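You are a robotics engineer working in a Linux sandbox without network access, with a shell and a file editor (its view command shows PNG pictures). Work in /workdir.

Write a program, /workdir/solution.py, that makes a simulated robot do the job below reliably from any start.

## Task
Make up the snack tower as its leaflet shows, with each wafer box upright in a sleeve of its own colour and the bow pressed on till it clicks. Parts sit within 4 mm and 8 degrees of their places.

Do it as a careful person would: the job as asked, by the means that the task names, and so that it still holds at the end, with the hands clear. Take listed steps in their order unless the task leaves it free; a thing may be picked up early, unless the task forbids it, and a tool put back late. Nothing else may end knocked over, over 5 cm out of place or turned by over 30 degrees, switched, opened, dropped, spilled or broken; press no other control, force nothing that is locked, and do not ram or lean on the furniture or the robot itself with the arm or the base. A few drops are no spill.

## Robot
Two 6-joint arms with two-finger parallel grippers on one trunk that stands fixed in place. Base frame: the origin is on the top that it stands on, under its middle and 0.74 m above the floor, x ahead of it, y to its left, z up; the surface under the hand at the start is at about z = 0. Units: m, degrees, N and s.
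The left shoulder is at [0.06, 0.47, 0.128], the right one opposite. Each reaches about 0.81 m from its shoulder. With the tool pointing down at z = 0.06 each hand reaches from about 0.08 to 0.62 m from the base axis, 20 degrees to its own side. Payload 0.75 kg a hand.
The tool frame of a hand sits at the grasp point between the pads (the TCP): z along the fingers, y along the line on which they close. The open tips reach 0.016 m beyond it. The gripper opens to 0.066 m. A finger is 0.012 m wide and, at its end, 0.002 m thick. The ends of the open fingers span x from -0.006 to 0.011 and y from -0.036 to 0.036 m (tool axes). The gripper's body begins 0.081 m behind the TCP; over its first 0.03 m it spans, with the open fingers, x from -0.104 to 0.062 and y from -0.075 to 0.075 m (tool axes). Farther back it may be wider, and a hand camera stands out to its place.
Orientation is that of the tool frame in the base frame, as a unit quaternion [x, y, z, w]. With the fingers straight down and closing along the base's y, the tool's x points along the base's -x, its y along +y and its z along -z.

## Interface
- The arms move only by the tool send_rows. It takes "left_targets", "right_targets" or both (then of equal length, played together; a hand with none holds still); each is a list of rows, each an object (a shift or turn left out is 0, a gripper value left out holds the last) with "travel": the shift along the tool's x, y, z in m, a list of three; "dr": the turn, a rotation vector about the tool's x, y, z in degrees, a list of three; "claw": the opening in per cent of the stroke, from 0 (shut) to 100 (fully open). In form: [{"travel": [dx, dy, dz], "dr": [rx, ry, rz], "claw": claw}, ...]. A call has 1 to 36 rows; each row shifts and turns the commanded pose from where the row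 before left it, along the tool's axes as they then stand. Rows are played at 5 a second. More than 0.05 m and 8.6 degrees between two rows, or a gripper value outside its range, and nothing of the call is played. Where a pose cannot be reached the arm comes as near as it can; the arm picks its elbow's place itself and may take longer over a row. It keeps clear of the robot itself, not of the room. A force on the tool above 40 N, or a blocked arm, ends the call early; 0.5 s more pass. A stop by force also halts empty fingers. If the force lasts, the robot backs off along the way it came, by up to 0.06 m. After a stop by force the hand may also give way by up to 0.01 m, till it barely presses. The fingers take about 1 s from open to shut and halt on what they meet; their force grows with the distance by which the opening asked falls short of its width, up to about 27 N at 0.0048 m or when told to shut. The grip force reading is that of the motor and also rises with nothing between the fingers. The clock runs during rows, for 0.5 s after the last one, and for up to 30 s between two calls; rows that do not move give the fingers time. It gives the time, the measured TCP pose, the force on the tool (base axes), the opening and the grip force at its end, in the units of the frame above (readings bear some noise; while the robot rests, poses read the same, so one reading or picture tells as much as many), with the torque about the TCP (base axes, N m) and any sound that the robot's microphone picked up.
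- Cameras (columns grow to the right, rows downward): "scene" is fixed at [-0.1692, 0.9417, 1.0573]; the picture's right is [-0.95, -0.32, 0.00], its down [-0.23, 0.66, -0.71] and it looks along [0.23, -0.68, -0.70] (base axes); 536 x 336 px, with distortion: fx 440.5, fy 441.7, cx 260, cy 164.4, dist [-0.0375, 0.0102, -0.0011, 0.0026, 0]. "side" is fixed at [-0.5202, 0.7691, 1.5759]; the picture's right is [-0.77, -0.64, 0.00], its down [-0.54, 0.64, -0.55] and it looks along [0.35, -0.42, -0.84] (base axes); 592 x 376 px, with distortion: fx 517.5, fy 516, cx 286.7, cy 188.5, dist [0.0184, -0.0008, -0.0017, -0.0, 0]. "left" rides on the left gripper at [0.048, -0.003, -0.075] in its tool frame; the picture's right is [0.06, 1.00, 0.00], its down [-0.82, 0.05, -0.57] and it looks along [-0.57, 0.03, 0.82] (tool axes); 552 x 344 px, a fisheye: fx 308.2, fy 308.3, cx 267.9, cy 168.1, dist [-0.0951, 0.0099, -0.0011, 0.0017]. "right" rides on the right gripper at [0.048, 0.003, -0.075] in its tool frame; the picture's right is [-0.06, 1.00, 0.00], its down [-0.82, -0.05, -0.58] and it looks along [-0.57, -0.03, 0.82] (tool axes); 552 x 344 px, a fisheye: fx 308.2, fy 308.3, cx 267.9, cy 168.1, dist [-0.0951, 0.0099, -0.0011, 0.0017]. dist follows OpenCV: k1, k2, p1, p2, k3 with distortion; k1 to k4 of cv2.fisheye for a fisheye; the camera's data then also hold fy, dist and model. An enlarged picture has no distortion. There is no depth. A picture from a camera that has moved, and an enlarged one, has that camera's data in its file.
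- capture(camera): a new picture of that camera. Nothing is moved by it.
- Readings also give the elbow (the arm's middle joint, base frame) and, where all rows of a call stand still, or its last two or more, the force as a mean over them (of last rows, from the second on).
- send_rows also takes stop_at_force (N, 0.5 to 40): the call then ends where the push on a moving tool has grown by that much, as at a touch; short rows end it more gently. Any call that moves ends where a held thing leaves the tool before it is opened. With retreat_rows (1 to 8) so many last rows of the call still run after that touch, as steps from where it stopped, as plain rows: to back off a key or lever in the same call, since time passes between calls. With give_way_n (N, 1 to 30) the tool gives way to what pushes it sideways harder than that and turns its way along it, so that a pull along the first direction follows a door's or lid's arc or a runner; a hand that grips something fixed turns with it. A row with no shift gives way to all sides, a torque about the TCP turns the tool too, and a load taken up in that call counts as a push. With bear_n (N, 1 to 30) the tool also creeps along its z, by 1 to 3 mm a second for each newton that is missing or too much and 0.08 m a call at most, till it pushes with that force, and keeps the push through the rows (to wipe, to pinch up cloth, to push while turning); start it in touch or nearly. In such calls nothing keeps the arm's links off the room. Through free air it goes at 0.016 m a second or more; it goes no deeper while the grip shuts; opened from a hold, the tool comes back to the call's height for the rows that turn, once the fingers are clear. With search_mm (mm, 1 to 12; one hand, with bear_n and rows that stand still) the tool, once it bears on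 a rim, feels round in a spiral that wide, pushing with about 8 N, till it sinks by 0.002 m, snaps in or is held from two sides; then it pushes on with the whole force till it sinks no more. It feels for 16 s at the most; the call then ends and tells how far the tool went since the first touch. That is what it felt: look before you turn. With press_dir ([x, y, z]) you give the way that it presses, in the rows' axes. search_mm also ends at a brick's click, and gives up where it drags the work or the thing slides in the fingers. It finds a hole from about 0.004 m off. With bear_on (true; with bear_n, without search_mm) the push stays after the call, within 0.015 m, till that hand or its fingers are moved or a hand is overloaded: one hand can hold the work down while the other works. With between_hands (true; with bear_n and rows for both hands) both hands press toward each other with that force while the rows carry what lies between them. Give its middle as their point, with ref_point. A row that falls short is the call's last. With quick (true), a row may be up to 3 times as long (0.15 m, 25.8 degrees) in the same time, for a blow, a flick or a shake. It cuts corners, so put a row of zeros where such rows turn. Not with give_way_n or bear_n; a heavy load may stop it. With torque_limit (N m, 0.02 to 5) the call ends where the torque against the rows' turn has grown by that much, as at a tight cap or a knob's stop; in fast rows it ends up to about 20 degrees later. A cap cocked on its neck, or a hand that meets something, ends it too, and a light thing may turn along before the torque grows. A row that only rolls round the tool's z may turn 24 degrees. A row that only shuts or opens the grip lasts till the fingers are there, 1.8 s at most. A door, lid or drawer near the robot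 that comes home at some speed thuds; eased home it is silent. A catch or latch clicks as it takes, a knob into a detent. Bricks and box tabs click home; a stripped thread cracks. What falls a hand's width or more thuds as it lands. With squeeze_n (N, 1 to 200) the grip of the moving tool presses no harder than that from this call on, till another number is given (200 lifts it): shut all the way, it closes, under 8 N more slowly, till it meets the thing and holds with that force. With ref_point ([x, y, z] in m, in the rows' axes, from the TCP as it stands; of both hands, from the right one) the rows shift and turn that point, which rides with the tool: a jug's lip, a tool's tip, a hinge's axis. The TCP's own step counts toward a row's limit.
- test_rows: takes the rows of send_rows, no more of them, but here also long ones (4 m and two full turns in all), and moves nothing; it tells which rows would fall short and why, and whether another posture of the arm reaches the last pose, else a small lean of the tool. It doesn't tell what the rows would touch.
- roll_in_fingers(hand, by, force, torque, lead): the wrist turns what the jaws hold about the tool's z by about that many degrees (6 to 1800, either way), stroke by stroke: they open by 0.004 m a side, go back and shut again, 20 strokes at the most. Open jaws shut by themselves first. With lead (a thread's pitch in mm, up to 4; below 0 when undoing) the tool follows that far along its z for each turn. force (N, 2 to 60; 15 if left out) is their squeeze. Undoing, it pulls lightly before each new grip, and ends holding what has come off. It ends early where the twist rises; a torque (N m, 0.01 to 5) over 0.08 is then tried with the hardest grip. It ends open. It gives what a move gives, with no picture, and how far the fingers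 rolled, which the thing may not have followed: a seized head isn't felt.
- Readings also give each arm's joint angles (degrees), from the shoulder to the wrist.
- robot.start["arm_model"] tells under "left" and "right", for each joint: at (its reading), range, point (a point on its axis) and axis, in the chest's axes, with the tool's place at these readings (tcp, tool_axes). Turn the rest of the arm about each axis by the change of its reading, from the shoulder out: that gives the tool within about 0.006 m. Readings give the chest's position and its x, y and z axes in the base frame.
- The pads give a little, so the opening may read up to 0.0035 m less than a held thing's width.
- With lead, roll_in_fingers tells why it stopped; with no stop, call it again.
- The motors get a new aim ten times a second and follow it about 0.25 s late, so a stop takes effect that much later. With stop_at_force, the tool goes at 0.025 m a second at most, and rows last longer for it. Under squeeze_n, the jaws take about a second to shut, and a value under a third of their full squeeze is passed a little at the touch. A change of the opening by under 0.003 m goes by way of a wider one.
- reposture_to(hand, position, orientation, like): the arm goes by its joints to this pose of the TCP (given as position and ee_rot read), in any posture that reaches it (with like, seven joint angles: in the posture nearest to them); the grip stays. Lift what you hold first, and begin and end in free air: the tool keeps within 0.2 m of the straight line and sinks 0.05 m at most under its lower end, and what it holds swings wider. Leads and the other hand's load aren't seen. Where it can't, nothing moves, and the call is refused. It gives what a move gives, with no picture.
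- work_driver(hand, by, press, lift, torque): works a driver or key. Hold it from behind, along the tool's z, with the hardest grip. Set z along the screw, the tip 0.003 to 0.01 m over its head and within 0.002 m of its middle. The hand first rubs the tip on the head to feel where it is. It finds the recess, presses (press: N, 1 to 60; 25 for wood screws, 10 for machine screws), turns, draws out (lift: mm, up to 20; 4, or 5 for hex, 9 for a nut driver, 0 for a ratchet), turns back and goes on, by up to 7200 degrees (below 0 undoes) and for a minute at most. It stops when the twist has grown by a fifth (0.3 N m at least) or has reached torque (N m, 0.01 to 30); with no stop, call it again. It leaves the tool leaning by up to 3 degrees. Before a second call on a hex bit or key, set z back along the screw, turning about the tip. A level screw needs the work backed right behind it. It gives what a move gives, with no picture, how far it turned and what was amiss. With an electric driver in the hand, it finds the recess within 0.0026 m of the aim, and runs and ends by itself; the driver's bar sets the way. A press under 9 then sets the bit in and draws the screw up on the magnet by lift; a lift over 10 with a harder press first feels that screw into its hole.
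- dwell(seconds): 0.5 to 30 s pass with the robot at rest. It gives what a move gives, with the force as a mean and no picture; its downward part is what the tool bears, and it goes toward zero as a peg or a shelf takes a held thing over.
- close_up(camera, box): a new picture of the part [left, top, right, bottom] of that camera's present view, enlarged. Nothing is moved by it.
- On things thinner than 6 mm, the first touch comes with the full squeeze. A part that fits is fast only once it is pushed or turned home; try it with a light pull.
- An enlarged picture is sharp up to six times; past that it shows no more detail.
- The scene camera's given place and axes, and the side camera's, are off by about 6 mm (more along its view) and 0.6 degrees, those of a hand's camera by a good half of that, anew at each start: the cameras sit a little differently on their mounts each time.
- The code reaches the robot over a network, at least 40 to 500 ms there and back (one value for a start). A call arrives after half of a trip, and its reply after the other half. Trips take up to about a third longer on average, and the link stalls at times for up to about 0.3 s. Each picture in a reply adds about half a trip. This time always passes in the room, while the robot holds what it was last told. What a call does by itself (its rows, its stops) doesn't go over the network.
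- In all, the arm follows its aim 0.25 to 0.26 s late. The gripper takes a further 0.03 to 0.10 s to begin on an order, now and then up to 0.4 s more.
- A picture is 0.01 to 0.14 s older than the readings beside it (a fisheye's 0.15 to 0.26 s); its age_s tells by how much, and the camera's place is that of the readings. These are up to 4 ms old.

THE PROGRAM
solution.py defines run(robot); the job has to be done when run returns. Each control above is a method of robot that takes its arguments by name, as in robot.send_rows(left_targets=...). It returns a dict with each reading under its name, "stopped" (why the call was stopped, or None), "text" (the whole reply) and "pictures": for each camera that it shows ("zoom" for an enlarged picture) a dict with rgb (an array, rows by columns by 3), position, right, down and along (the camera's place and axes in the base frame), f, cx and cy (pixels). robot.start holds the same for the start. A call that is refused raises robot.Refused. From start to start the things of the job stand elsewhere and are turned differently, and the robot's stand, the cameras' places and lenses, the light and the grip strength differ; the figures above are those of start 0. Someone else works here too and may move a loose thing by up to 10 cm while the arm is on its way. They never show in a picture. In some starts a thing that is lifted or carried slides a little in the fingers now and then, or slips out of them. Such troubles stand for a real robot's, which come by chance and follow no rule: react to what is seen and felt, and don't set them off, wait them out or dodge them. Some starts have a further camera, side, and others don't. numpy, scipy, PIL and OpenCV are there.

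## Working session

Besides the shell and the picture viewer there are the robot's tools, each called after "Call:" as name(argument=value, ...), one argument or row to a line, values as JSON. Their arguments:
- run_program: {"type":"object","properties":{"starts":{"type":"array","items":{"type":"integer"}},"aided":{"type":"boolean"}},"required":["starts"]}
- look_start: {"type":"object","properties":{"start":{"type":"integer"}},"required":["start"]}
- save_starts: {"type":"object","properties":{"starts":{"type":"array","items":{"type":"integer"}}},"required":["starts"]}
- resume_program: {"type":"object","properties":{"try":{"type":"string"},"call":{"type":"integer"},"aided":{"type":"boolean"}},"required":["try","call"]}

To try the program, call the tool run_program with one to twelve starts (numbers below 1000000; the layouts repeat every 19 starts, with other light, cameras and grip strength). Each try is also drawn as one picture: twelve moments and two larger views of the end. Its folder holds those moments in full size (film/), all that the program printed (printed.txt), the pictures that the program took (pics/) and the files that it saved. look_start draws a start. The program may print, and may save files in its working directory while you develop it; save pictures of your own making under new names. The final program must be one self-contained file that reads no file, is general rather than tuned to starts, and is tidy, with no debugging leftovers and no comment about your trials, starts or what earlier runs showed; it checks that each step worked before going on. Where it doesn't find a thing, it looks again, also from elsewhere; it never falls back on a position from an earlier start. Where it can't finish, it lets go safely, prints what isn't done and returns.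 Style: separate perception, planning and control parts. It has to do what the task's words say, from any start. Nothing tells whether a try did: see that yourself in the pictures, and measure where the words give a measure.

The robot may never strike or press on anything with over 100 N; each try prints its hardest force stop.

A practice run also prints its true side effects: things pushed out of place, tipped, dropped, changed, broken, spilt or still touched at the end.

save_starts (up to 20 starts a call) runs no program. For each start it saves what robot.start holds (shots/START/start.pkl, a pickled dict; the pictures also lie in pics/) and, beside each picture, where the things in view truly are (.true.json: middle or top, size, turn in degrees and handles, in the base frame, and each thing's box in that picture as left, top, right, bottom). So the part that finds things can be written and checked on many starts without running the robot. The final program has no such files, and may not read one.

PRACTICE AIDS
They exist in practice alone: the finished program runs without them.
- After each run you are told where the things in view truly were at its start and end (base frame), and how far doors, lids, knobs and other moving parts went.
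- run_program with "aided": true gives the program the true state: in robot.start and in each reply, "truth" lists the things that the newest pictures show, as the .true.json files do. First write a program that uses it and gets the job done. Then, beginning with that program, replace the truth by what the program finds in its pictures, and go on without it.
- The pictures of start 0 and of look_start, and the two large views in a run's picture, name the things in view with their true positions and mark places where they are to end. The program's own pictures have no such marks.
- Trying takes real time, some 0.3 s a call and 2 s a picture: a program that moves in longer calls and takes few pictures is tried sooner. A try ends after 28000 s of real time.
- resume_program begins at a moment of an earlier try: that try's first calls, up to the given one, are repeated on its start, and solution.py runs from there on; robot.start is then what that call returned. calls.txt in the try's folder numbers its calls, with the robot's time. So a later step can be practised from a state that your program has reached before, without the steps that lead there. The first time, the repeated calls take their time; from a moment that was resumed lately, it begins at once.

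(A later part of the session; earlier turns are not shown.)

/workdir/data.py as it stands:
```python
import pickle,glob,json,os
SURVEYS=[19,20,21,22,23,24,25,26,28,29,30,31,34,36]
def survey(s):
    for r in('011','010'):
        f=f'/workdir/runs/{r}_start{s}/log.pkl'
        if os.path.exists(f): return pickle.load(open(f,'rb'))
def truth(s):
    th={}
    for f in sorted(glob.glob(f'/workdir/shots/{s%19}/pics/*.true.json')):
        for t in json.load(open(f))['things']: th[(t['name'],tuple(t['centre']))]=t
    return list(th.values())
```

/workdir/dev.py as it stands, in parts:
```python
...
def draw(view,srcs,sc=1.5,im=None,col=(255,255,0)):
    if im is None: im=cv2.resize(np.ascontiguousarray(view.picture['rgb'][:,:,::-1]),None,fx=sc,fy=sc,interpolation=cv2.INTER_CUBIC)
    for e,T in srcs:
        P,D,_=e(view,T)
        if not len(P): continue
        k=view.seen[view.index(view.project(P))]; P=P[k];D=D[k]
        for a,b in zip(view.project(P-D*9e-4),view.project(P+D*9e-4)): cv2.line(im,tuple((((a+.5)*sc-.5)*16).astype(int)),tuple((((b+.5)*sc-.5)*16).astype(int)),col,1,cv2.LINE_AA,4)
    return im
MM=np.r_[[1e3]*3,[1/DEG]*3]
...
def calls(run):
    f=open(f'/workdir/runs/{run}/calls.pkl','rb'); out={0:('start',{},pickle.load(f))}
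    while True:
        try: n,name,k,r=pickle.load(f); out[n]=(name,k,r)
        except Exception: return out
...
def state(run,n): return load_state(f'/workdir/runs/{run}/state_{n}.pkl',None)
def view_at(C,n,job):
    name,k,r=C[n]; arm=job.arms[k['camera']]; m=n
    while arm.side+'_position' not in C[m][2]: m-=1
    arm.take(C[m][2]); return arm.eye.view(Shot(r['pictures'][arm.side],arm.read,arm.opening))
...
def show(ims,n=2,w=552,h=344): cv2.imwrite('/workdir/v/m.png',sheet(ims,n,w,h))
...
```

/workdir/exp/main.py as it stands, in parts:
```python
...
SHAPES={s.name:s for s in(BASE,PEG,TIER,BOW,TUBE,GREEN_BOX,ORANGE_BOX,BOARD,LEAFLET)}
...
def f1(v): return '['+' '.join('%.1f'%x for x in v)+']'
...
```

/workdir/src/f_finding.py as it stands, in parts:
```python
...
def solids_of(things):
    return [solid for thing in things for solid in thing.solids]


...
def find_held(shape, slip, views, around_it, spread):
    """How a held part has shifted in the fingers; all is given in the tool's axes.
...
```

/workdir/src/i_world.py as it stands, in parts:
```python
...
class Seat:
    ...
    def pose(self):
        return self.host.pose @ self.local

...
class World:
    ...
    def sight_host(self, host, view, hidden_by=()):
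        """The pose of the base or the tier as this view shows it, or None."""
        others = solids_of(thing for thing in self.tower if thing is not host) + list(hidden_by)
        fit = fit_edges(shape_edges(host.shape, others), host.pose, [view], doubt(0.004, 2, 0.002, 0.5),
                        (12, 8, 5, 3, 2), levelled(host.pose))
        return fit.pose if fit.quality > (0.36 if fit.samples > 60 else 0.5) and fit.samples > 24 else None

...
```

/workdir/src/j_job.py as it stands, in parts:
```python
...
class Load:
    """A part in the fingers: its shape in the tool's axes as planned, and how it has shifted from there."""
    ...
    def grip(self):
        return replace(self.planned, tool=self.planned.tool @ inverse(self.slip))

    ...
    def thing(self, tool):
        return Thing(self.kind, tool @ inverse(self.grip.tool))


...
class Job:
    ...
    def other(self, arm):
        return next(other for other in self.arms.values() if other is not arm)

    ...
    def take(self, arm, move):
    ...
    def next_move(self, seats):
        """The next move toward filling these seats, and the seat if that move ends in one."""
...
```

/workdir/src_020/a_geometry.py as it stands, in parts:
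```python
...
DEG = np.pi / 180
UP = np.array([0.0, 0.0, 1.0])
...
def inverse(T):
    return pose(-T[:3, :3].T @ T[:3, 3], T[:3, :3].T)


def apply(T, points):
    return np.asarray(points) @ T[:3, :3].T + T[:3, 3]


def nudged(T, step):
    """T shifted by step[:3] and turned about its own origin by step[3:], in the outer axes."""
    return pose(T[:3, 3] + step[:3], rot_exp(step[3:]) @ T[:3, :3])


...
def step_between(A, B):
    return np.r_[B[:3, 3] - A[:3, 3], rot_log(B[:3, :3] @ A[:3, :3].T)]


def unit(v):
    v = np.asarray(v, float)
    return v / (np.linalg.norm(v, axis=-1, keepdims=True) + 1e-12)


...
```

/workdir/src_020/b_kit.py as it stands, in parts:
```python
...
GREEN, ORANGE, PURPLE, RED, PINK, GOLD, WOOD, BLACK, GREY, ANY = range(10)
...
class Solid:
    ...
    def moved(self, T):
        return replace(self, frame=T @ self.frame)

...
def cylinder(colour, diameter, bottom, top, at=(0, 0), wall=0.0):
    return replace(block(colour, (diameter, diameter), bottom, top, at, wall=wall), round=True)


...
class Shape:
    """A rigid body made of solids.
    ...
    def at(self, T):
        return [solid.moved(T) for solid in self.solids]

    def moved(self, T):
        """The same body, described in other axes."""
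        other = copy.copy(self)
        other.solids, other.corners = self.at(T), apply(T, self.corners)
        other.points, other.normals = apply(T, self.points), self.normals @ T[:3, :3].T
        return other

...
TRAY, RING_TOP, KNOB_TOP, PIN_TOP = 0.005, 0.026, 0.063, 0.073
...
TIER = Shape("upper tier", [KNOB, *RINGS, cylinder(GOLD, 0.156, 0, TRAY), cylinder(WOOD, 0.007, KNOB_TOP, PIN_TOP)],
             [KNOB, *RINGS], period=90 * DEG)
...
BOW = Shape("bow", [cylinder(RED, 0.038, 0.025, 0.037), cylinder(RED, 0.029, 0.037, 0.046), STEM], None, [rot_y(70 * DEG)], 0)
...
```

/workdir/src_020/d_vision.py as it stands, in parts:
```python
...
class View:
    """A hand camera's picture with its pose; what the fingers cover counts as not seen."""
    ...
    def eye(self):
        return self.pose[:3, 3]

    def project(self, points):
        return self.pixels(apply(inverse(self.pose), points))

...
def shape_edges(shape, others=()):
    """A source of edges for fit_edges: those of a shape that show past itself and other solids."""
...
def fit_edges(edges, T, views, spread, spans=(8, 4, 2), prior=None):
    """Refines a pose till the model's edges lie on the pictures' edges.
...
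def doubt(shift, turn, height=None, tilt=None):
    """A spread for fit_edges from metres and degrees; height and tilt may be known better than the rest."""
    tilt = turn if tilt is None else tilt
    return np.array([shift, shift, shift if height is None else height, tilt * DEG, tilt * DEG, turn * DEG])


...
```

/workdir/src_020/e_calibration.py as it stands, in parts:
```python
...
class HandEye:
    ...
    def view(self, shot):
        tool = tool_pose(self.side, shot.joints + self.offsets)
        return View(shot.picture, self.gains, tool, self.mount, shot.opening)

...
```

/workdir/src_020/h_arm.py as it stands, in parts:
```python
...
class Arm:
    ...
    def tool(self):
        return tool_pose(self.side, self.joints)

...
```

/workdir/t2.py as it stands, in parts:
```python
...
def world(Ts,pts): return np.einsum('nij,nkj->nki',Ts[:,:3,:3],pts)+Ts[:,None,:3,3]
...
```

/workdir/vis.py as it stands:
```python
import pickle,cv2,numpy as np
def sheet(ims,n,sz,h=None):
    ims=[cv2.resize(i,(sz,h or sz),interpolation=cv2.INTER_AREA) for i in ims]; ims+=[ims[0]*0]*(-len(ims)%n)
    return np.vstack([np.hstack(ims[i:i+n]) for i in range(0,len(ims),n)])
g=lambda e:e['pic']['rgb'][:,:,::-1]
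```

View /workdir/v/m.png

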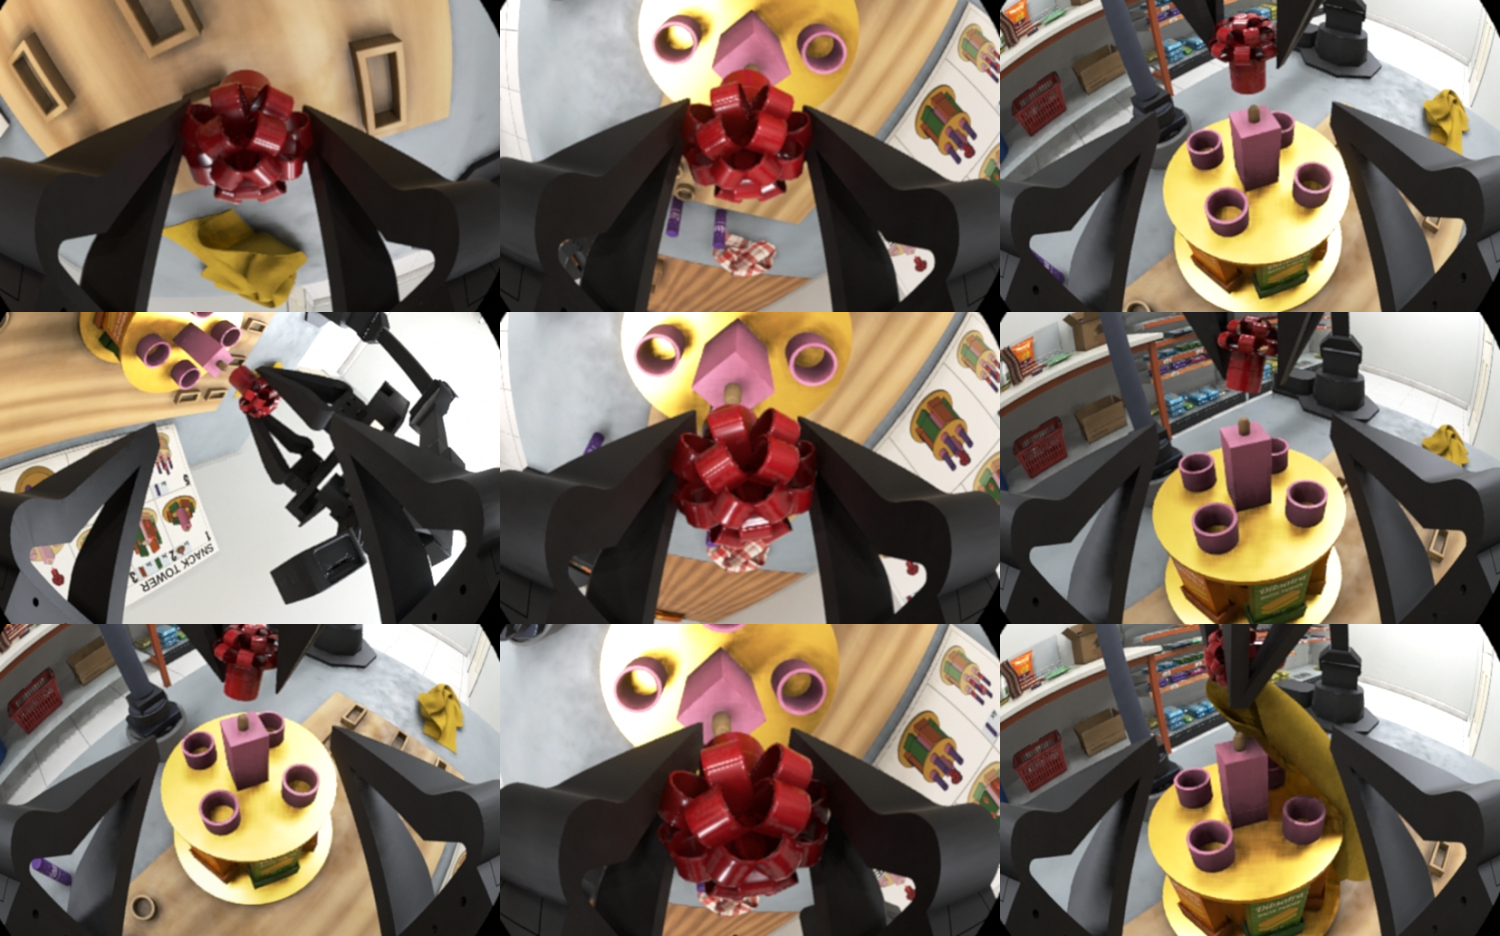

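```bash
cd /workdir && export OMP_NUM_THREADS=1 OPENBLAS_NUM_THREADS=1 && python3 - <<'EOF'
exec(open('/workdir/dev.py').read())
C=calls('021_start68')
job=state('021_start68',394); arm=job.arms['left']
for n in range(407,432):
    r=C[n][2]
    if 'left_position' in r and 'left_targets' in C[n][1]:
        arm.take(r); print(n,f1(arm.tool[:3,3]*1e3),r['left_gripper_width'],r['left_grasp_force'],r['left_ft_force'],r.get('heard'))
print(f1(job.world.tier.pose[:3,3]*1e3))
ims=[]
for n,box in ((411,(200,0,360,160)),(413,(190,20,350,180)),(437,(200,0,360,160)),(439,(200,0,360,160))):
    im=C[n][2]['pictures']['right']['rgb'][box[1]:box[3],box[0]:box[2],::-1]
    ims.append(cv2.resize(im,None,fx=4,fy=4,interpolation=cv2.INTER_CUBIC))
show(ims,2,480,480)
EOF
grep -hE "bo\[" -A9 runs/021_start{71,58,59,51,60}/log.txt | grep -E "next_move.* bo|find_held|lower|SOUND|set_f" | cut -c1-170 | grep -A9 "next_move.* bo" | head -70
```

```text
407 [215.2 -14.7 241.8] 0.0387 13.2 [-4.6, 11.4, -6.4] None
414 [215.0 -11.6 229.1] 0.0387 13.4 [4.2, -10.9, 3.7] None
415 [214.7 -11.5 233.7] 0.0387 12.4 [-2.5, 6.0, -4.3] None
416 [216.0 -11.9 234.2] 0.0387 13.0 [-1.8, 4.9, -2.6] None
417 [216.4 -13.0 234.9] 0.0387 13.0 [1.8, -5.4, 3.0] None
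418 [216.7 -11.5 232.2] 0.0387 13.4 [-0.5, -2.6, 2.9] None
419 [216.5 -10.6 231.2] 0.0387 12.9 [1.3, -5.2, 1.5] None
420 [216.5 -10.5 231.2] 0.0387 12.5 [-2.3, 7.1, -4.1] None
421 [216.7 -10.5 231.3] 0.0387 12.9 [-2.9, 6.9, -3.4] None
422 [216.4 -9.9 226.5] 0.0387 13.0 [2.0, -8.3, 10.6] None
423 [217.0 -9.5 222.6] 0.0375 12.5 [-0.3, 1.4, 7.0] None
424 [217.0 -9.3 222.5] 0.0375 13.5 [3.3, -7.5, 11.2] None
425 [219.0 -9.0 211.5] 0.0361 12.2 [-0.7, 2.4, 1.3] None
426 [219.1 -9.8 208.7] 0.0359 13.1 [3.3, -10.4, 10.8] None
427 [219.0 -7.0 208.4] 0.0359 12.6 [3.4, -11.3, 11.3] None
428 [219.6 -9.3 208.1] 0.0358 11.8 [-1.0, 2.1, 6.7] None
429 [221.2 -9.3 205.5] 0.0349 12.7 [1.9, -6.9, 13.8] None
430 [221.2 -9.2 205.5] 0.0347 12.3 [0.3, -0.7, 1.9] None
431 [221.0 -7.4 234.1] 0.0347 12.5 [-3.3, 10.3, -5.5] None
[217.3 -18.5 119.9]
#325 t611 c126 next_move ==== left bo[43.1 258.2 23.0] w40 lean-8 cost0.5 -> [223.7 11.8 182.6] seat
#334 t632 c128 lower left -0.9 drift [0.6 -0.5] F[-0.4 -0.8 3.5]
#335 t634 c128 set_fingers 0.0 -> 38.9 F12.1
#337 t636 c128 find_held q0.47 n26 [-3.2 -0.3 5.2 -0.1 -0.9 0.0] from [-1.0 0.0 -1.0 0.0 -0.1 0.0]
#339 t643 c129 find_held q0.67 n23 [-2.7 -0.3 2.7 -0.1 -0.8 -0.0] from [-3.2 -0.3 5.2 -0.1 -0.9 0.0]
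#345 t666 c135 find_held q0.51 n100 [-5.5 -0.2 -0.2 -1.2 -3.1 0.2] from [-2.7 -0.3 2.7 -0.1 -0.8 -0.0]
#352 t674 c135 SOUND heard: snap
#352 t674 c135 lower left -0.8 drift [1.4 -1.6] F[3.3 -9.7 5.1]
#78 t200 c59 lower left -1.4 drift [-0.3 0.1] F[3.1 5.2 2.3]
#80 t203 c59 set_fingers 0.0 -> 15.3 F9.4
--
#457 t852 c147 next_move ==== left bo[378.4 148.6 32.0] w40 lean-24 cost0.9 -> [277.6 -38.7 183.1] seat
#466 t875 c148 lower left 0.9 drift [0.7 0.2] F[1.3 -1.6 3.2]
#467 t876 c148 set_fingers 0.0 -> 40.4 F12.8
#469 t878 c149 find_held q0.59 n39 [-4.6 0.1 5.4 -0.1 0.2 0.1] from [-0.2 0.0 -1.1 0.0 0.2 0.0]
#471 t884 c150 find_held q0.66 n41 [-5.0 0.1 6.9 -0.1 0.3 0.1] from [-4.6 0.1 5.4 -0.1 0.2 0.1]
#476 t899 c155 find_held q0.52 n92 [-7.0 -0.6 3.6 -0.2 1.9 0.1] from [-5.0 0.1 6.9 -0.1 0.3 0.1]
#484 t908 c155 SOUND heard: snap
#484 t908 c155 lower left -0.4 drift [-1.1 -0.5] F[0.9 -1.6 8.0]
#78 t198 c59 lower left -1.8 drift [0.5 -0.1] F[1.9 0.2 2.6]
#79 t200 c59 set_fingers 0.0 -> 43.3 F10.8
--
#477 t859 c153 next_move ==== left bo[601.8 329.6 14.3] w40 lean-24 cost0.9 -> [358.8 -9.8 183.6] seat
#486 t875 c154 lower left 3.9 drift [0.2 -0.2] F[1.3 -1.0 3.8]
#488 t878 c154 set_fingers 0.0 -> 38.1 F13.0
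#490 t880 c155 find_held q0.59 n33 [-2.4 0.2 3.8 -0.1 0.9 0.0] from [0.5 0.0 1.7 0.0 0.0 0.0]
#492 t886 c156 find_held q0.65 n34 [-2.7 0.2 3.9 -0.0 1.2 0.0] from [-2.4 0.2 3.8 -0.1 0.9 0.0]
#497 t905 c163 find_held q0.54 n103 [-1.3 -1.8 -3.7 1.1 -1.1 -0.5] from [-2.7 0.2 3.9 -0.0 1.2 0.0]
#504 t914 c163 SOUND heard: snap
#504 t914 c163 lower left 0.6 drift [0.6 -1.3] F[6.8 -11.8 3.2]
#77 t190 c58 lower left -0.4 drift [0.6 0.1] F[-0.1 -0.9 1.9]
#79 t193 c58 set_fingers 0.0 -> 42.9 F11.0
--
#469 t800 c153 next_move ==== left bo[513.0 222.3 23.0] w40 lean16 cost0.8 -> [269.6 1.6 182.5] seat
#477 t815 c154 lower left -1.4 drift [0.4 0.0] F[0.9 -0.1 3.5]
#478 t817 c154 set_fingers 0.0 -> 37.1 F14.1
#480 t819 c155 find_held q0.58 n20 [1.9 -0.1 -2.5 -0.0 -0.4 -0.0] from [0.9 0.0 -1.6 0.0 -0.4 0.0]
#482 t824 c156 find_held q0.58 n20 [2.5 -0.1 -5.0 -0.0 -0.4 -0.0] from [1.9 -0.1 -2.5 -0.0 -0.4 -0.0]
#487 t838 c161 find_held q0.51 n98 [1.5 1.1 -2.2 -0.9 0.1 -0.2] from [2.5 -0.1 -5.0 -0.0 -0.4 -0.0]
#495 t846 c161 SOUND heard: snap
#495 t846 c161 lower left -3.5 drift [-0.8 0.5] F[1.5 -5.1 4.3]
#77 t196 c59 lower left 0.4 drift [-0.6 -0.2] F[1.6 -1.5 4.4]
#78 t198 c59 set_fingers 0.0 -> 43.0 F8.7
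--
#334 t610 c112 next_move ==== right bo[423.5 -53.2 32.0] w40 lean8 cost0.5 -> [273.0 -41.7 181.3] seat
#342 t625 c113 lower left 4.1 drift [0.8 0.2] F[2.3 0.7 2.2]
#345 t629 c113 set_fingers 0.0 -> 40.6 F15.8
#347 t631 c114 find_held q0.56 n27 [0.9 0.2 0.9 0.0 -0.1 0.0] from [1.2 0.0 -0.8 0.0 0.1 0.0]
#350 t642 c115 find_held q0.53 n26 [0.3 0.3 2.4 0.0 -0.1 0.0] from [0.9 0.2 0.9 0.0 -0.1 0.0]
#355 t659 c122 find_held q0.46 n98 [-2.4 3.3 -1.1 1.0 -0.6 0.3] from [0.3 0.3 2.4 0.0 -0.1 0.0]
#362 t667 c122 SOUND heard: snap
#362 t667 c122 lower left 2.2 drift [0.5 -0.0] F[3.3 8.0 11.8]
```

View /workdir/v/m.png

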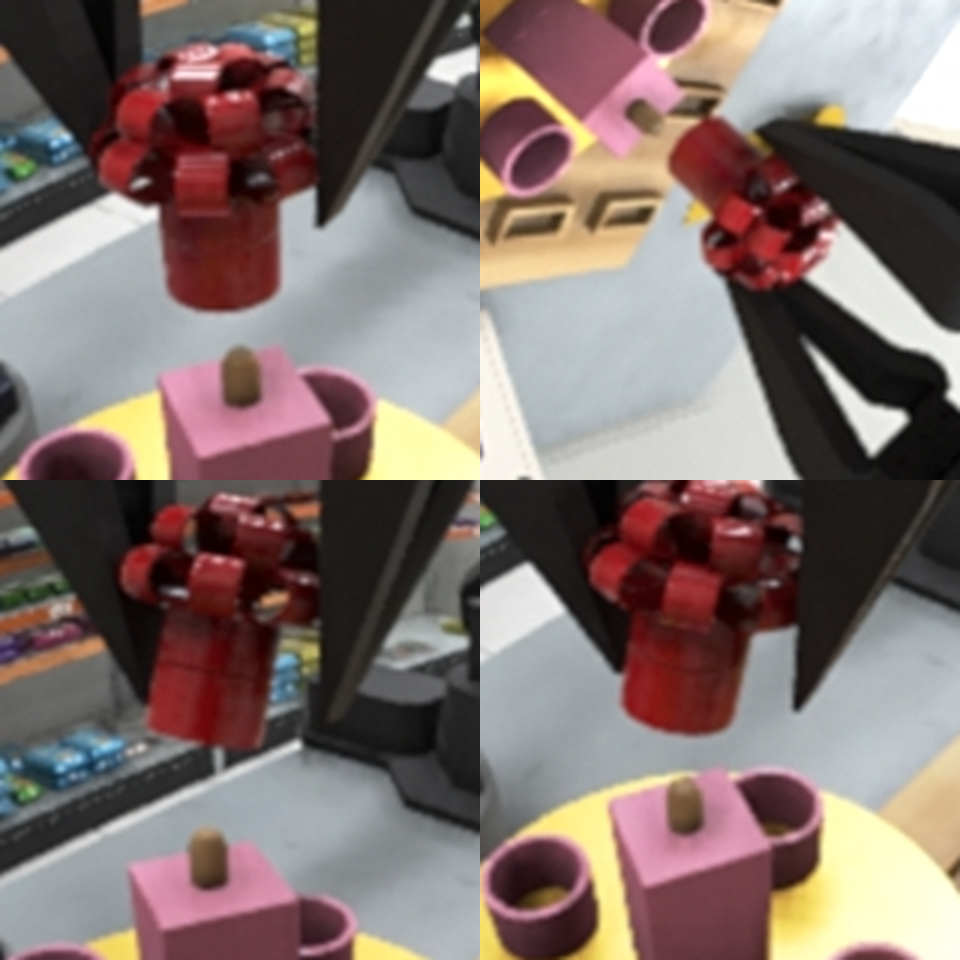

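```bash
cd /workdir && cat src/d_vision.py
```

```text
# ======================================================================
# Perception: pictures, colours and fitting shapes to them
# ======================================================================

# Hue (degrees), saturation and greatest brightness of each colour, once the table top is balanced to grey.
COLOUR_RANGES = [
    (GREEN, (64, 150), (0.16, 2), 2),
    (GREEN, (49, 70), (0.30, 2), 0.36),
    (ORANGE, (10, 33.5), (0.58, 2), 2),
    (ORANGE, (10, 24), (0.25, 2), 2),
    (PURPLE, (250, 334), (0.14, 2), 2),
    (RED, (352, 368), (0.52, 2), 2),
    (PINK, (334, 357), (0.24, 0.58), 2),
    (GOLD, (30, 66), (0.57, 2), 2),
    (GOLD, (43, 66), (0.20, 2), 2),
    (WOOD, (26, 41), (0.27, 0.55), 2),
    (GREY, (-180, 540), (-1, 0.12), 2),
]
# How much an edge counts where the colour beside it is off; the glossy tubes mirror what is around them.
OFF_COLOUR = np.where(np.arange(ANY + 1) == PURPLE, 0.6, 0.25)
RIBBON_GRAIN = 0.0013


def band(value, low, high, softness):
    return np.clip(np.minimum(value - low, high - value) / softness + 0.5, 0, 1)


def colour_shares(rgb):
    """For each pixel, how well it matches each colour (0 to 1)."""
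    hue, saturation, value = cv2.split(cv2.cvtColor(rgb, cv2.COLOR_RGB2HSV))
    shares = np.zeros((*hue.shape, ANY + 1), np.float32)
    lit = band(value * saturation, 0.035, 2, 0.03)
    for colour, (low, high), saturations, brightest in COLOUR_RANGES:
        middle = (low + high) / 2
        match = band(wrapped(hue - middle, 360) + middle, low, high, 4) * band(saturation, *saturations, 0.1)
        match *= band(value, 0.25, 2, 0.1) if colour == GREY else lit * band(value, -1, brightest, 0.08)
        shares[..., colour] = np.maximum(shares[..., colour], match)
    shares[..., BLACK] = band(value, -1, 0.33, 0.15) * band(value * saturation, -1, 0.07, 0.04)
    return shares


def white_balance(pictures):
    """Channel gains that turn the colourless parts of the pictures grey."""
    pixels = np.concatenate([p["rgb"][::4, ::4].reshape(-1, 3) for p in pictures]).astype(np.float32)
    pixels = pixels[(pixels.max(1) > 90) & (pixels.max(1) < 235)]
    gains = np.ones(3, np.float32)
    for limit in (0.3, 0.2, 0.15):
        balanced = pixels * gains
        grey = pixels[np.ptp(balanced, axis=1) < limit * balanced.max(1)]
        gains = 1 / np.median(grey / grey.mean(1, keepdims=True), axis=0)
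    return gains


def small_holes(mask):
    """The holes in a mask that are smaller than the blob around them, as print on a coloured face is."""
    filled = ndimage.binary_fill_holes(mask)
    labels, count = ndimage.label(filled)
    solid = ndimage.mean(mask, labels, np.arange(count + 1)) > 0.5
    return filled & solid[labels]


def camera_pose(picture):
    u, _, vt = np.linalg.svd(np.array([picture["right"], picture["down"], picture["along"]]).T)
    return pose(picture["position"], u @ vt)


class View:
    """A hand camera's picture with its pose; what the fingers cover counts as not seen."""

    def __init__(self, picture, gains, tool, mount, opening):
        self.picture, self.f = picture, picture["f"]
        self.tool, self.pose = tool, tool @ mount
        raw = picture["rgb"]
        rgb = cv2.GaussianBlur(np.clip(raw * gains / 255, 0, 1).astype(np.float32), (0, 0), 0.6)
        self.lab = cv2.cvtColor(rgb, cv2.COLOR_RGB2Lab)
        self.shares = np.float16(colour_shares(rgb))
        self.glare = ndimage.binary_opening(raw.min(2) > 205, iterations=2)
        covered = np.uint8(ndimage.binary_opening(raw.max(2) < 4, iterations=3))
        for outline in finger_outlines(opening) if opening is not None else []:
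            cv2.fillPoly(covered, [np.int32(self.project(apply(tool, densified(outline, 8))).round())], 1)
        self.seen = cv2.dilate(covered, np.ones((7, 7), np.uint8)) == 0
        self.seen[[0, 1, -2, -1]] = self.seen[:, [0, 1, -2, -1]] = False

    @cached_property
    def evidence(self):
        """For each pixel and colour: 1 where it shows, -1 where the ground shows, near 0 where that is hidden."""
        shares = np.float32(self.shares)
        for colour in (GREEN, ORANGE, PURPLE, RED):
            closed = cv2.morphologyEx(shares[..., colour], cv2.MORPH_CLOSE, np.ones((5, 5), np.uint8))
            shares[..., colour] = np.maximum(closed, small_holes(closed > 0.5))
        screen = np.maximum(shares[..., [GREEN, ORANGE, PURPLE, RED, PINK, BLACK]].max(2) * 0.6, self.glare * 0.8)
        evidence = shares - (1 - shares) * (1 - screen[..., None])
        return np.float16(cv2.GaussianBlur(evidence, (0, 0), 1.2) * self.seen[..., None])

    def moved(self, T):
        other = copy.copy(self)
        other.tool, other.pose = T @ self.tool, T @ self.pose
        return other

    def explain(self, solids):
        """Takes the colours of known solids out of the evidence."""
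        for solid in solids:
            mask = np.zeros(self.seen.shape, np.uint8)
            cv2.fillConvexPoly(mask, cv2.convexHull(np.int32(self.project(solid.corners).clip(-999, 999).round())), 1)
            self.evidence[cv2.dilate(mask, np.ones((5, 5), np.uint8)) > 0, solid.colour] = 0

    def shows(self, points):
        return self.seen[self.index(self.project(points))]

    @property
    def eye(self):
        return self.pose[:3, 3]

    def project(self, points):
        return self.pixels(apply(inverse(self.pose), points))

    def pixels(self, local):
        """Pixel coordinates of points given in the camera's own axes."""
        p = self.picture
        x, y, z = local[..., 0], local[..., 1], local[..., 2]
        if p.get("model") == "fisheye":
            radius = np.sqrt(x * x + y * y) + 1e-9
            angle = np.arctan2(radius, z)
            square, (k1, k2, k3, k4) = np.minimum(angle * angle, 2), p["dist"]
            scale = angle * (1 + square * (k1 + square * (k2 + square * (k3 + square * k4)))) / radius
        else:
            scale = 1 / np.maximum(z, 1e-3)
        return np.stack([p["f"] * scale * x + p["cx"], p.get("fy", p["f"]) * scale * y + p["cy"]], -1)

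    def index(self, pixels):
        """Rows and columns of the nearest pixels; points outside land on the unseen border."""
        height, width = self.seen.shape
        return (np.clip(pixels[..., 1] + 0.5, 0, height - 1).astype(np.intp),
                np.clip(pixels[..., 0] + 0.5, 0, width - 1).astype(np.intp))


@dataclass
class Fit:
    pose: np.ndarray
    quality: float
    samples: int
    information: np.ndarray


def shape_edges(shape, others=()):
    """A source of edges for fit_edges: those of a shape that show past itself and other solids."""
    def edges(view, T):
        solids = shape.at(T)
        points, directions = joined([solid.edges(view.eye) for solid in solids])
        distance, rays = np.linalg.norm(points - view.eye, axis=1), unit(points - view.eye)
        aside = unit(np.cross(rays, directions)) * 1.5 / view.f
        depth, colours = cast(solids + list(others), view.eye, np.concatenate([rays, rays - aside, rays + aside]))
        shows = depth[:len(rays)] > distance - 0.0006
        return points[shows], directions[shows], colours.reshape(3, -1)[1:].T[shows]
    return edges


def finger_edges(opening):
    """A source of edges for fit_edges: the straight sides and the tips of both fingers."""
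    def edges(view, T):
        pieces = []
        for outline, colours in zip(finger_outlines(opening), ([ANY, BLACK], [BLACK, ANY])):
            points, directions = joined([segment(a, b) for a, b in zip(outline[:3], outline[1:4])])
            pieces.append((apply(T, points), directions @ T[:3, :3].T, np.tile(colours, (len(points), 1))))
        return joined(pieces)
    return edges


def trace_edges(view, points, directions, colours, origin, span):
    """Searches across each model edge for picture edges with the right colours on both sides.

    Gives their offsets, their strengths, and how a pose step about origin shifts the model edge. Offsets count in
    pixels, but in coarser steps along the ragged outline of the red ribbon.
    """
    ragged = (colours == RED).any(1, keepdims=True)
    grain = np.maximum(np.linalg.norm(points - view.eye, axis=1, keepdims=True) / view.f, RIBBON_GRAIN * ragged)
    across = unit(np.cross(points - view.eye, directions))
    at = view.project(points)
    step = view.project(points + across * grain) - at
    ticks = np.arange(-span - 2, span + 2.1, 0.5)
    path = (at[:, None] + ticks[:, None] * step[:, None]).astype(np.float32)
    rows, columns = view.index(path)
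    profile = cv2.remap(view.lab, path[..., 0], path[..., 1], cv2.INTER_LINEAR)
    slope = np.linalg.norm(profile[:, 2:] - profile[:, :-2], axis=2)
    before, peak, after = slope[:, 2:-4], slope[:, 3:-3], slope[:, 4:-2]
    offsets = ticks[4:-4] + 0.25 * np.clip((before - after) / np.minimum(before - 2 * peak + after, -1e-6), -1, 1)
    strength = (peak >= before) * (peak > after) * peak ** 2 / (peak ** 2 + 2.5 ** 2)
    for side, window in enumerate((np.s_[:, :-8], np.s_[:, 8:])):
        own, other = colours[:, side, None], colours[:, 1 - side, None]
        pixel = rows[window], columns[window]
        foreign = 1 - 0.85 * view.shares[(*pixel, other)]
        native = OFF_COLOUR[own] + (1 - OFF_COLOUR[own]) * view.shares[(*pixel, own)]
        strength *= view.seen[pixel] * np.where((own == ANY) | (own == GOLD), foreign, native)
    shows = view.seen[view.index(at)] & (colours != RED).any(1)
    jacobian = np.c_[across, np.cross(points - origin, across)] / grain
    return offsets[shows], strength[shows], jacobian[shows], (colours[:, 0] != colours[:, 1])[shows]


def fit_edges(edges, T, views, spread, spans=(8, 4, 2), prior=None):
    """Refines a pose till the model's edges lie on the pictures' edges.

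    spread is the doubt about the prior pose (T if none is given): three shifts and three turns.
    """
    prior, stiffness = T if prior is None else prior, np.diag(1 / np.square(spread))
    for span in spans:
        sources = [(view, *edges(view, T)) for view in views]
        traces = [trace_edges(*source, T[:3, 3], span) for source in sources if len(source[1])]
        if not sum(len(trace[0]) for trace in traces):
            return Fit(T, 0.0, 0, stiffness)
        offsets, strength, jacobian, telling = joined(traces)
        step, away = np.zeros(6), step_between(prior, T)
        for width in np.geomspace(span / 2, max(0.6, span / 6), 7):
            misses = offsets - (jacobian @ step)[:, None]
            votes = strength * np.exp(-0.5 * (misses / width) ** 2)
            total = votes.sum(1) + 0.08
            information = jacobian.T @ (jacobian * (votes.sum(1) / total)[:, None]) / max(1.0, width) ** 2
            pull = jacobian.T @ ((votes * misses).sum(1) / total) / max(1.0, width) ** 2
            step += np.linalg.solve(information + stiffness, pull - stiffness @ (away + step))
        T = nudged(T, step)
    support = (strength * np.exp(-0.5 * (offsets - (jacobian @ step)[:, None]) ** 2)).max(1)
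    return Fit(T, float(support[telling].sum() / (telling.sum() + 1)), int(telling.sum()), information + stiffness)


def doubt(shift, turn, height=None, tilt=None):
    """A spread for fit_edges from metres and degrees; height and tilt may be known better than the rest."""
    tilt = turn if tilt is None else tilt
    return np.array([shift, shift, shift if height is None else height, tilt * DEG, tilt * DEG, turn * DEG])


def coverage(shape, poses, views):
    """For each pose: the evidence for the shape's colours over its outline, and the area that tells anything."""
    gain, area = np.zeros(len(poses)), np.zeros(len(poses))
    points, normals = np.float32(shape.points), np.float32(shape.normals)
    for view in views:
        M = np.float32(inverse(view.pose) @ poses)
        local = points @ M[:, :3, :3].transpose(0, 2, 1) + M[:, None, :3, 3]
        eye = -np.einsum("nij,ni->nj", M[:, :3, :3], M[:, :3, 3])
        facing = np.maximum(eye @ normals.T - (points * normals).sum(1), 0) / np.linalg.norm(eye, axis=1)[:, None]
        evidence = facing * view.evidence[(*view.index(view.pixels(local)), shape.colours)]
        gain, area = gain + evidence.sum(1), area + np.abs(evidence).sum(1)
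    return gain, area


def nudged_many(T, steps):
    poses = np.tile(T, (len(steps), 1, 1))
    poses[:, :3, 3] += steps[:, :3]
    poses[:, :3, :3] = Rotation.from_rotvec(steps[:, 3:]).as_matrix() @ T[:3, :3]
    return poses


def climb(shape, T, views, spread, rounds=6, count=60):
    """Improves a pose by random search on its coverage; gives the pose and that coverage."""
    random = np.random.default_rng(0)
    for scale in np.geomspace(1, 0.2, rounds):
        steps = random.normal(size=(count, 6)) * spread * scale
        steps[0] = 0
        order = np.argsort(-coverage(shape, nudged_many(T, steps), views)[0])
        poses = nudged_many(T, np.array([steps[order[0]], steps[order[:count // 10]].mean(0)]))
        gains = coverage(shape, poses, views)[0]
        T = poses[gains.argmax()]
    return T, gains.max()


def level_poses(xs, ys, z, yaws):
    steps = grid(xs, ys, [z], [0], [0], yaws)
    return nudged_many(np.eye(4), steps)


def ranked(shape, poses, views):
    """The poses in the order of their coverage, the best first."""
    gains = np.concatenate([coverage(shape, part, views)[0] for part in np.array_split(poses, len(poses) // 400 + 1)])
    return poses[np.argsort(-gains)]


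def best_of(shape, poses, views):
    return ranked(shape, poses, views)[0]
```

```bash
cd /workdir && export OMP_NUM_THREADS=1 OPENBLAS_NUM_THREADS=1 && cat > t_side.py <<'EOF'
"""replays sight_from_side for the bow on recorded runs"""
exec(open('/workdir/dev.py').read())
import re
def episodes(pattern,name='bo'):
    for path in sorted(glob.glob(f'/workdir/runs/{pattern}/log.txt')):
        run=path.split('/')[-2]; L=open(path).read().split('\n')
        for i,l in enumerate(L):
            if 'next_move' in l and f' {name}[' in l and l.endswith('seat'):
                n0=int(l.split()[0][1:]); rest=[]
                for m in L[i+1:]:
                    if 'next_move' in m or 'take_stock' in m or not m: break
                    rest.append(m)
                yield run,n0,rest
def setup(run,n0,rest):
    C=calls(run); job=state(run,n0); move,seat=job.next_move(job.world.open_seats); arm=job.arms[move.side]; other=job.other(arm)
    num=lambda l:int(l.split()[0][1:])
    hosts=[num(l) for l in rest if 'sight_host' in l]
    if not hosts: return
    helds=[l for l in rest if 'find_held' in l]
    pre=[l for l in helds if num(l)<hosts[0]][-1]; post=[l for l in helds if num(l)>=hosts[0]][0]
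    vec=lambda l:np.array(re.search(r'\[(.*?)\]',l).group(1).split(),float)/MM
    arm.load=Load(move,move.start@move.grip.tool); arm.load.slip=nudged(np.eye(4),vec(pre)); job.world.loose.remove(move.thing)
    ns=[n for n in hosts if n<=num(post)]
    views=[view_at(C,n,job) for n in ns]
    m=ns[-1]
    while arm.side+'_position' not in C[m][2]: m-=1
    arm.take(C[m][2])
    return job,arm,seat,views,C,ns
def crop(view,im,point,sc,half=60):
    u=(view.project(point[None])[0]*sc).astype(int); im=cv2.copyMakeBorder(im,*[half*sc]*4,cv2.BORDER_CONSTANT)
    return im[u[1]:u[1]+2*half*sc,u[0]:u[0]+2*half*sc]
EOF
python3 - <<'EOF'
exec(open('/workdir/t_side.py').read())
ims=[]
for run,n0,rest in list(episodes('021_start68'))[:1]+list(episodes('021_start60'))[:1]:
    job,arm,seat,views,C,ns=setup(run,n0,rest); load=arm.load; host=seat.host; inward=inverse(arm.tool); held=load.thing(arm.tool)
    seen=[job.world.sight_host(host,v,held.solids+arm.solids) for v in views]
    vs=[v.moved(inward@host.pose@inverse(s)) for v,s in zip(views,seen)]
    fit=find_held(load.shape,load.slip,vs,[s.moved(inward) for s in solids_of(job.world.tower)],doubt(.003,2))
    print(run,ns,fit.quality,f1(step_between(np.eye(4),fit.pose)*MM),[f1(unit(v.eye-host.middle)) for v in views])
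    for v in vs:
        im=draw(v,[(shape_edges(TIER),inward@host.pose),(shape_edges(load.shape),fit.pose)],5)
        ims.append(crop(v,im,apply(inward@host.pose,UP*.08),5))
show(ims,2,600,600)
EOF
```

```text
021_start68 [411, 413] 0.5288116366111102 [-8.7 -2.6 0.4 -0.0 4.8 -0.0] ['[0.5 -0.5 0.7]', '[-0.3 -0.7 0.6]']
021_start60 [353, 355] 0.4605736647546986 [-1.4 2.5 1.2 1.1 -0.8 0.2] ['[0.4 0.4 0.8]', '[-0.7 0.3 0.6]']
```

View /workdir/v/m.png

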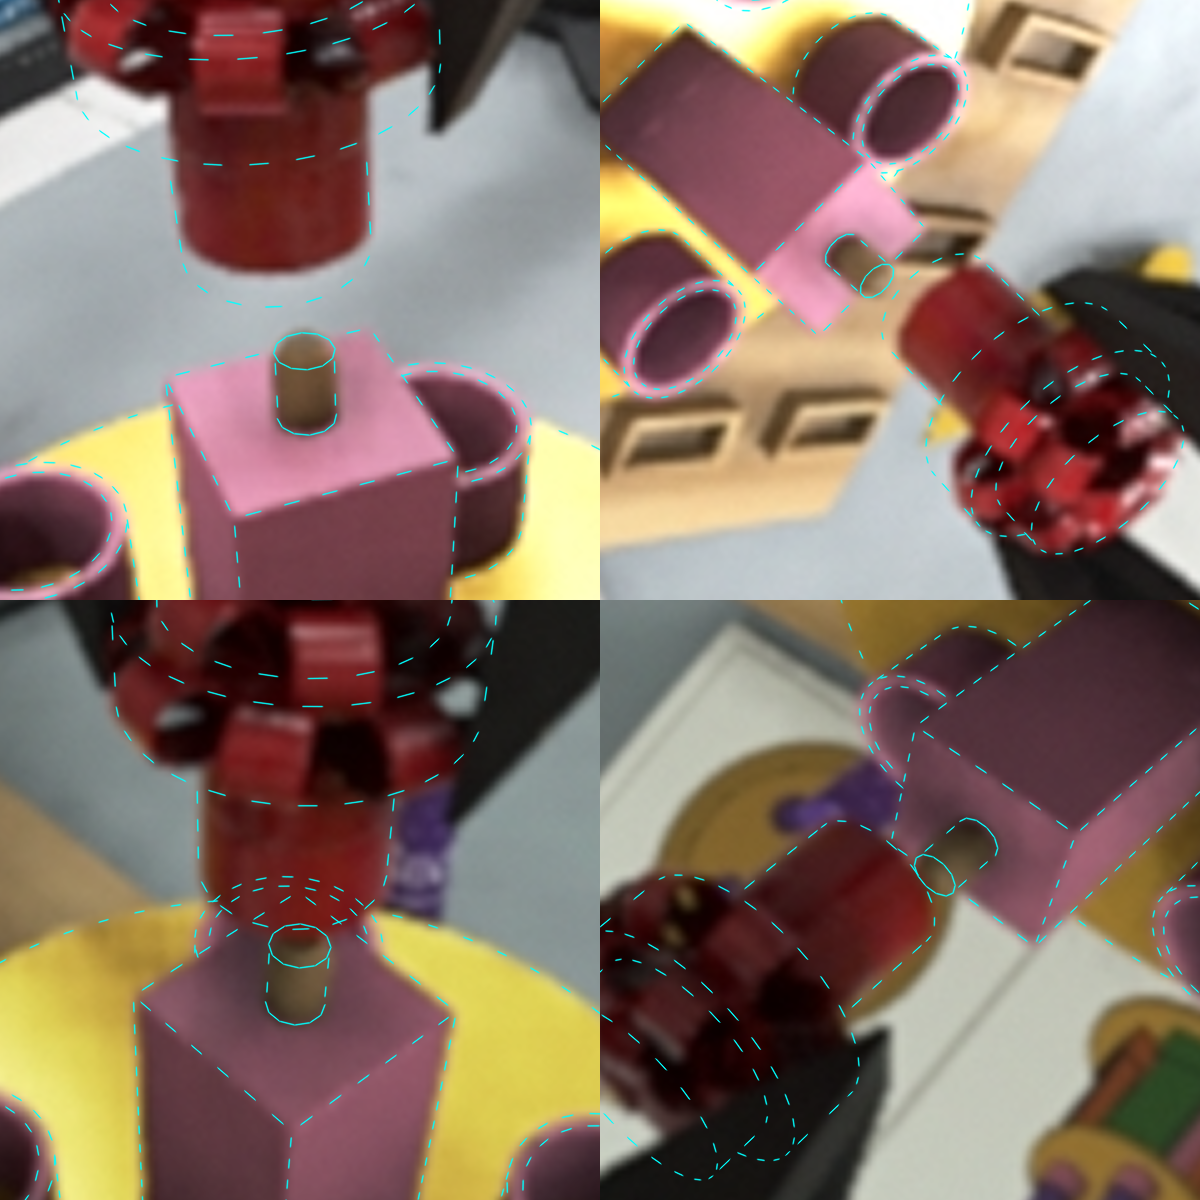

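```bash
cd /workdir && export OMP_NUM_THREADS=1 OPENBLAS_NUM_THREADS=1 && cat > /tmp/collect.py <<'EOF'
exec(open('/workdir/t_side.py').read())
out=[]
for pat in('021_*','020_*','019_*'):
  for run,n0,rest in episodes(pat):
    try:
        r=setup(run,n0,rest)
        if not r: continue
        job,arm,seat,views,C,ns=r; load=arm.load; host=seat.host; inward=inverse(arm.tool); held=load.thing(arm.tool)
        seen=[job.world.sight_host(host,v,held.solids+arm.solids) for v in views]
        vs=[v.moved(inward@host.pose@inverse(s)) for v,s in zip(views,seen) if s is not None][:2]
        for v in vs: vars(v).pop('evidence',None)
        snap=[int(l.split()[0][1:]) for l in rest if 'snap' in l]
        tool0=arm.tool; at=None
        if snap: arm.take(C[snap[0]][2]); at=arm.tool
        out.append(dict(run=run,ns=ns,views=[vars(v) for v in vs],planned=load.planned.tool,slip=load.slip,tool=tool0,host=host.pose,at=at,tower=[(t.shape.name,t.pose) for t in job.world.tower],lowers=[l for l in rest if 'lower' in l][1:]))
        print(run,ns,len(vs),snap,flush=True)
    except Exception as e: print(run,n0,'ERR',repr(e))
pickle.dump(out,open('/workdir/bow_side.pkl','wb'))
EOF
time python3 /tmp/collect.py
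```

```text
021_start51 [485, 487] 2 [495]
021_start58 [474, 476] 2 [484]
021_start59 [495, 497] 2 [504]
021_start60 [353, 355] 2 [362]
021_start68 [411, 413] 2 []
021_start68 [593, 595] 2 []
021_start71 [342, 345] 2 [352]
020_start40 [391, 394] 2 [402]
020_start52 [303, 305] 2 [313]
020_start54 [485, 487] 2 [498]
020_start55 [412, 414] 2 [422]
real	0m14.022s
user	0m12.480s
sys	0m1.438s
```

```bash
cd /workdir && export OMP_NUM_THREADS=1 OPENBLAS_NUM_THREADS=1 && cat > t_side2.py <<'EOF'
exec(open('/workdir/t_side.py').read())
E=pickle.load(open('/workdir/bow_side.pkl','rb'))
def mk(d): v=View.__new__(View); vars(v).update(d); return v
ims=[]
for e in E:
    vs=[mk(d) for d in e['views']]; P=inverse(e['planned']); shape=BOW.moved(P); inward=inverse(e['tool'])
    tower=[s.moved(inward) for n,T in e['tower'] for s in SHAPES[n].at(T)]
    RIBBON_GRAIN=.0013
    f0=find_held(shape,e['slip'],vs,tower,doubt(.003,2))
    RIBBON_GRAIN=0
    stem=Shape('stem',[cylinder(RED,.0215,0,.025)]).moved(P)
    def edges(view,T):
        return shape_edges(stem,[cylinder(RED,.042,.021,.04).moved(T@P)]+tower)(view,T)
    f1_=fit_edges(edges,f0.pose,vs,doubt(.004,3),(12,8,4,2),e['slip'])
    foot=lambda T:apply(e['tool']@T@P,[0,0,0]); axis=lambda T:(e['tool']@T@P)[:2,2]/DEG
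    pin=apply(e['host'],UP*KNOB_TOP)
    s=''
    if e['at'] is not None:
        s='at snap: old %s new %s'%tuple(f1((foot(f.pose)-pin+apply(e['at']@e['slip']@P,[0,0,0])-foot(e['slip']))*1e3) for f in(f0,f1_))
    print(e['run'],'q%.2f q%.2f n%d'%(f0.quality,f1_.quality,f1_.samples),'foot diff',f1((foot(f1_.pose)-foot(f0.pose))*1e3),'tilt',f1(axis(f0.pose)),f1(axis(f1_.pose)),s)
    for v in vs:
        im=draw(v,[(edges,f1_.pose)],4); ims.append(crop(v,im,apply(f1_.pose@P,UP*.01),4,35))
show(ims,6,250,250)
EOF
python3 t_side2.py
```

```text
021_start51 q0.49 q0.59 n24 foot diff [0.3 -0.3 1.6] tilt [0.1 -0.1] [0.2 0.6] at snap: old [0.1 0.7 -0.2] new [0.4 0.5 1.4]
021_start58 q0.52 q0.52 n19 foot diff [0.3 -0.6 2.6] tilt [0.1 -3.1] [1.9 -1.5] at snap: old [0.0 -0.6 -3.0] new [0.4 -1.1 -0.4]
021_start59 q0.54 q0.63 n25 foot diff [0.4 -0.5 2.4] tilt [0.6 1.6] [2.8 -1.6] at snap: old [1.4 -1.0 -2.6] new [1.7 -1.5 -0.2]
021_start60 q0.46 q0.60 n23 foot diff [-0.2 -0.0 -0.7] tilt [1.0 -1.9] [3.0 -1.7] at snap: old [1.4 1.1 0.1] new [1.2 1.1 -0.5]
021_start68 q0.53 q0.77 n26 foot diff [0.2 -0.1 3.7] tilt [1.6 -5.0] [0.0 -0.8] 
021_start68 q0.41 q0.11 n29 foot diff [-20.1 -14.4 -7.4] tilt [-23.2 -45.0] [9.0 13.4] 
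021_start71 q0.52 q0.67 n26 foot diff [-0.3 -0.5 1.8] tilt [-2.4 1.0] [-2.3 -0.3] at snap: old [0.4 -0.4 -0.2] new [0.1 -0.9 1.6]
020_start40 q0.49 q0.55 n29 foot diff [0.0 0.1 2.4] tilt [-0.3 2.5] [0.7 -0.8] at snap: old [0.6 -3.4 -4.7] new [0.7 -3.3 -2.3]
020_start52 q0.53 q0.67 n23 foot diff [-0.3 0.2 0.2] tilt [-0.3 -0.1] [-0.0 -0.5] at snap: old [-0.0 0.5 -0.6] new [-0.3 0.7 -0.4]
020_start54 q0.47 q0.73 n28 foot diff [-0.6 0.8 3.2] tilt [-3.2 -1.3] [1.2 -0.7] at snap: old [1.4 0.9 -1.7] new [0.8 1.7 1.5]
020_start55 q0.50 q0.67 n20 foot diff [-0.3 0.7 2.3] tilt [0.5 -1.5] [1.7 -0.5] at snap: old [0.6 0.7 -2.4] new [0.3 1.4 -0.1]
```

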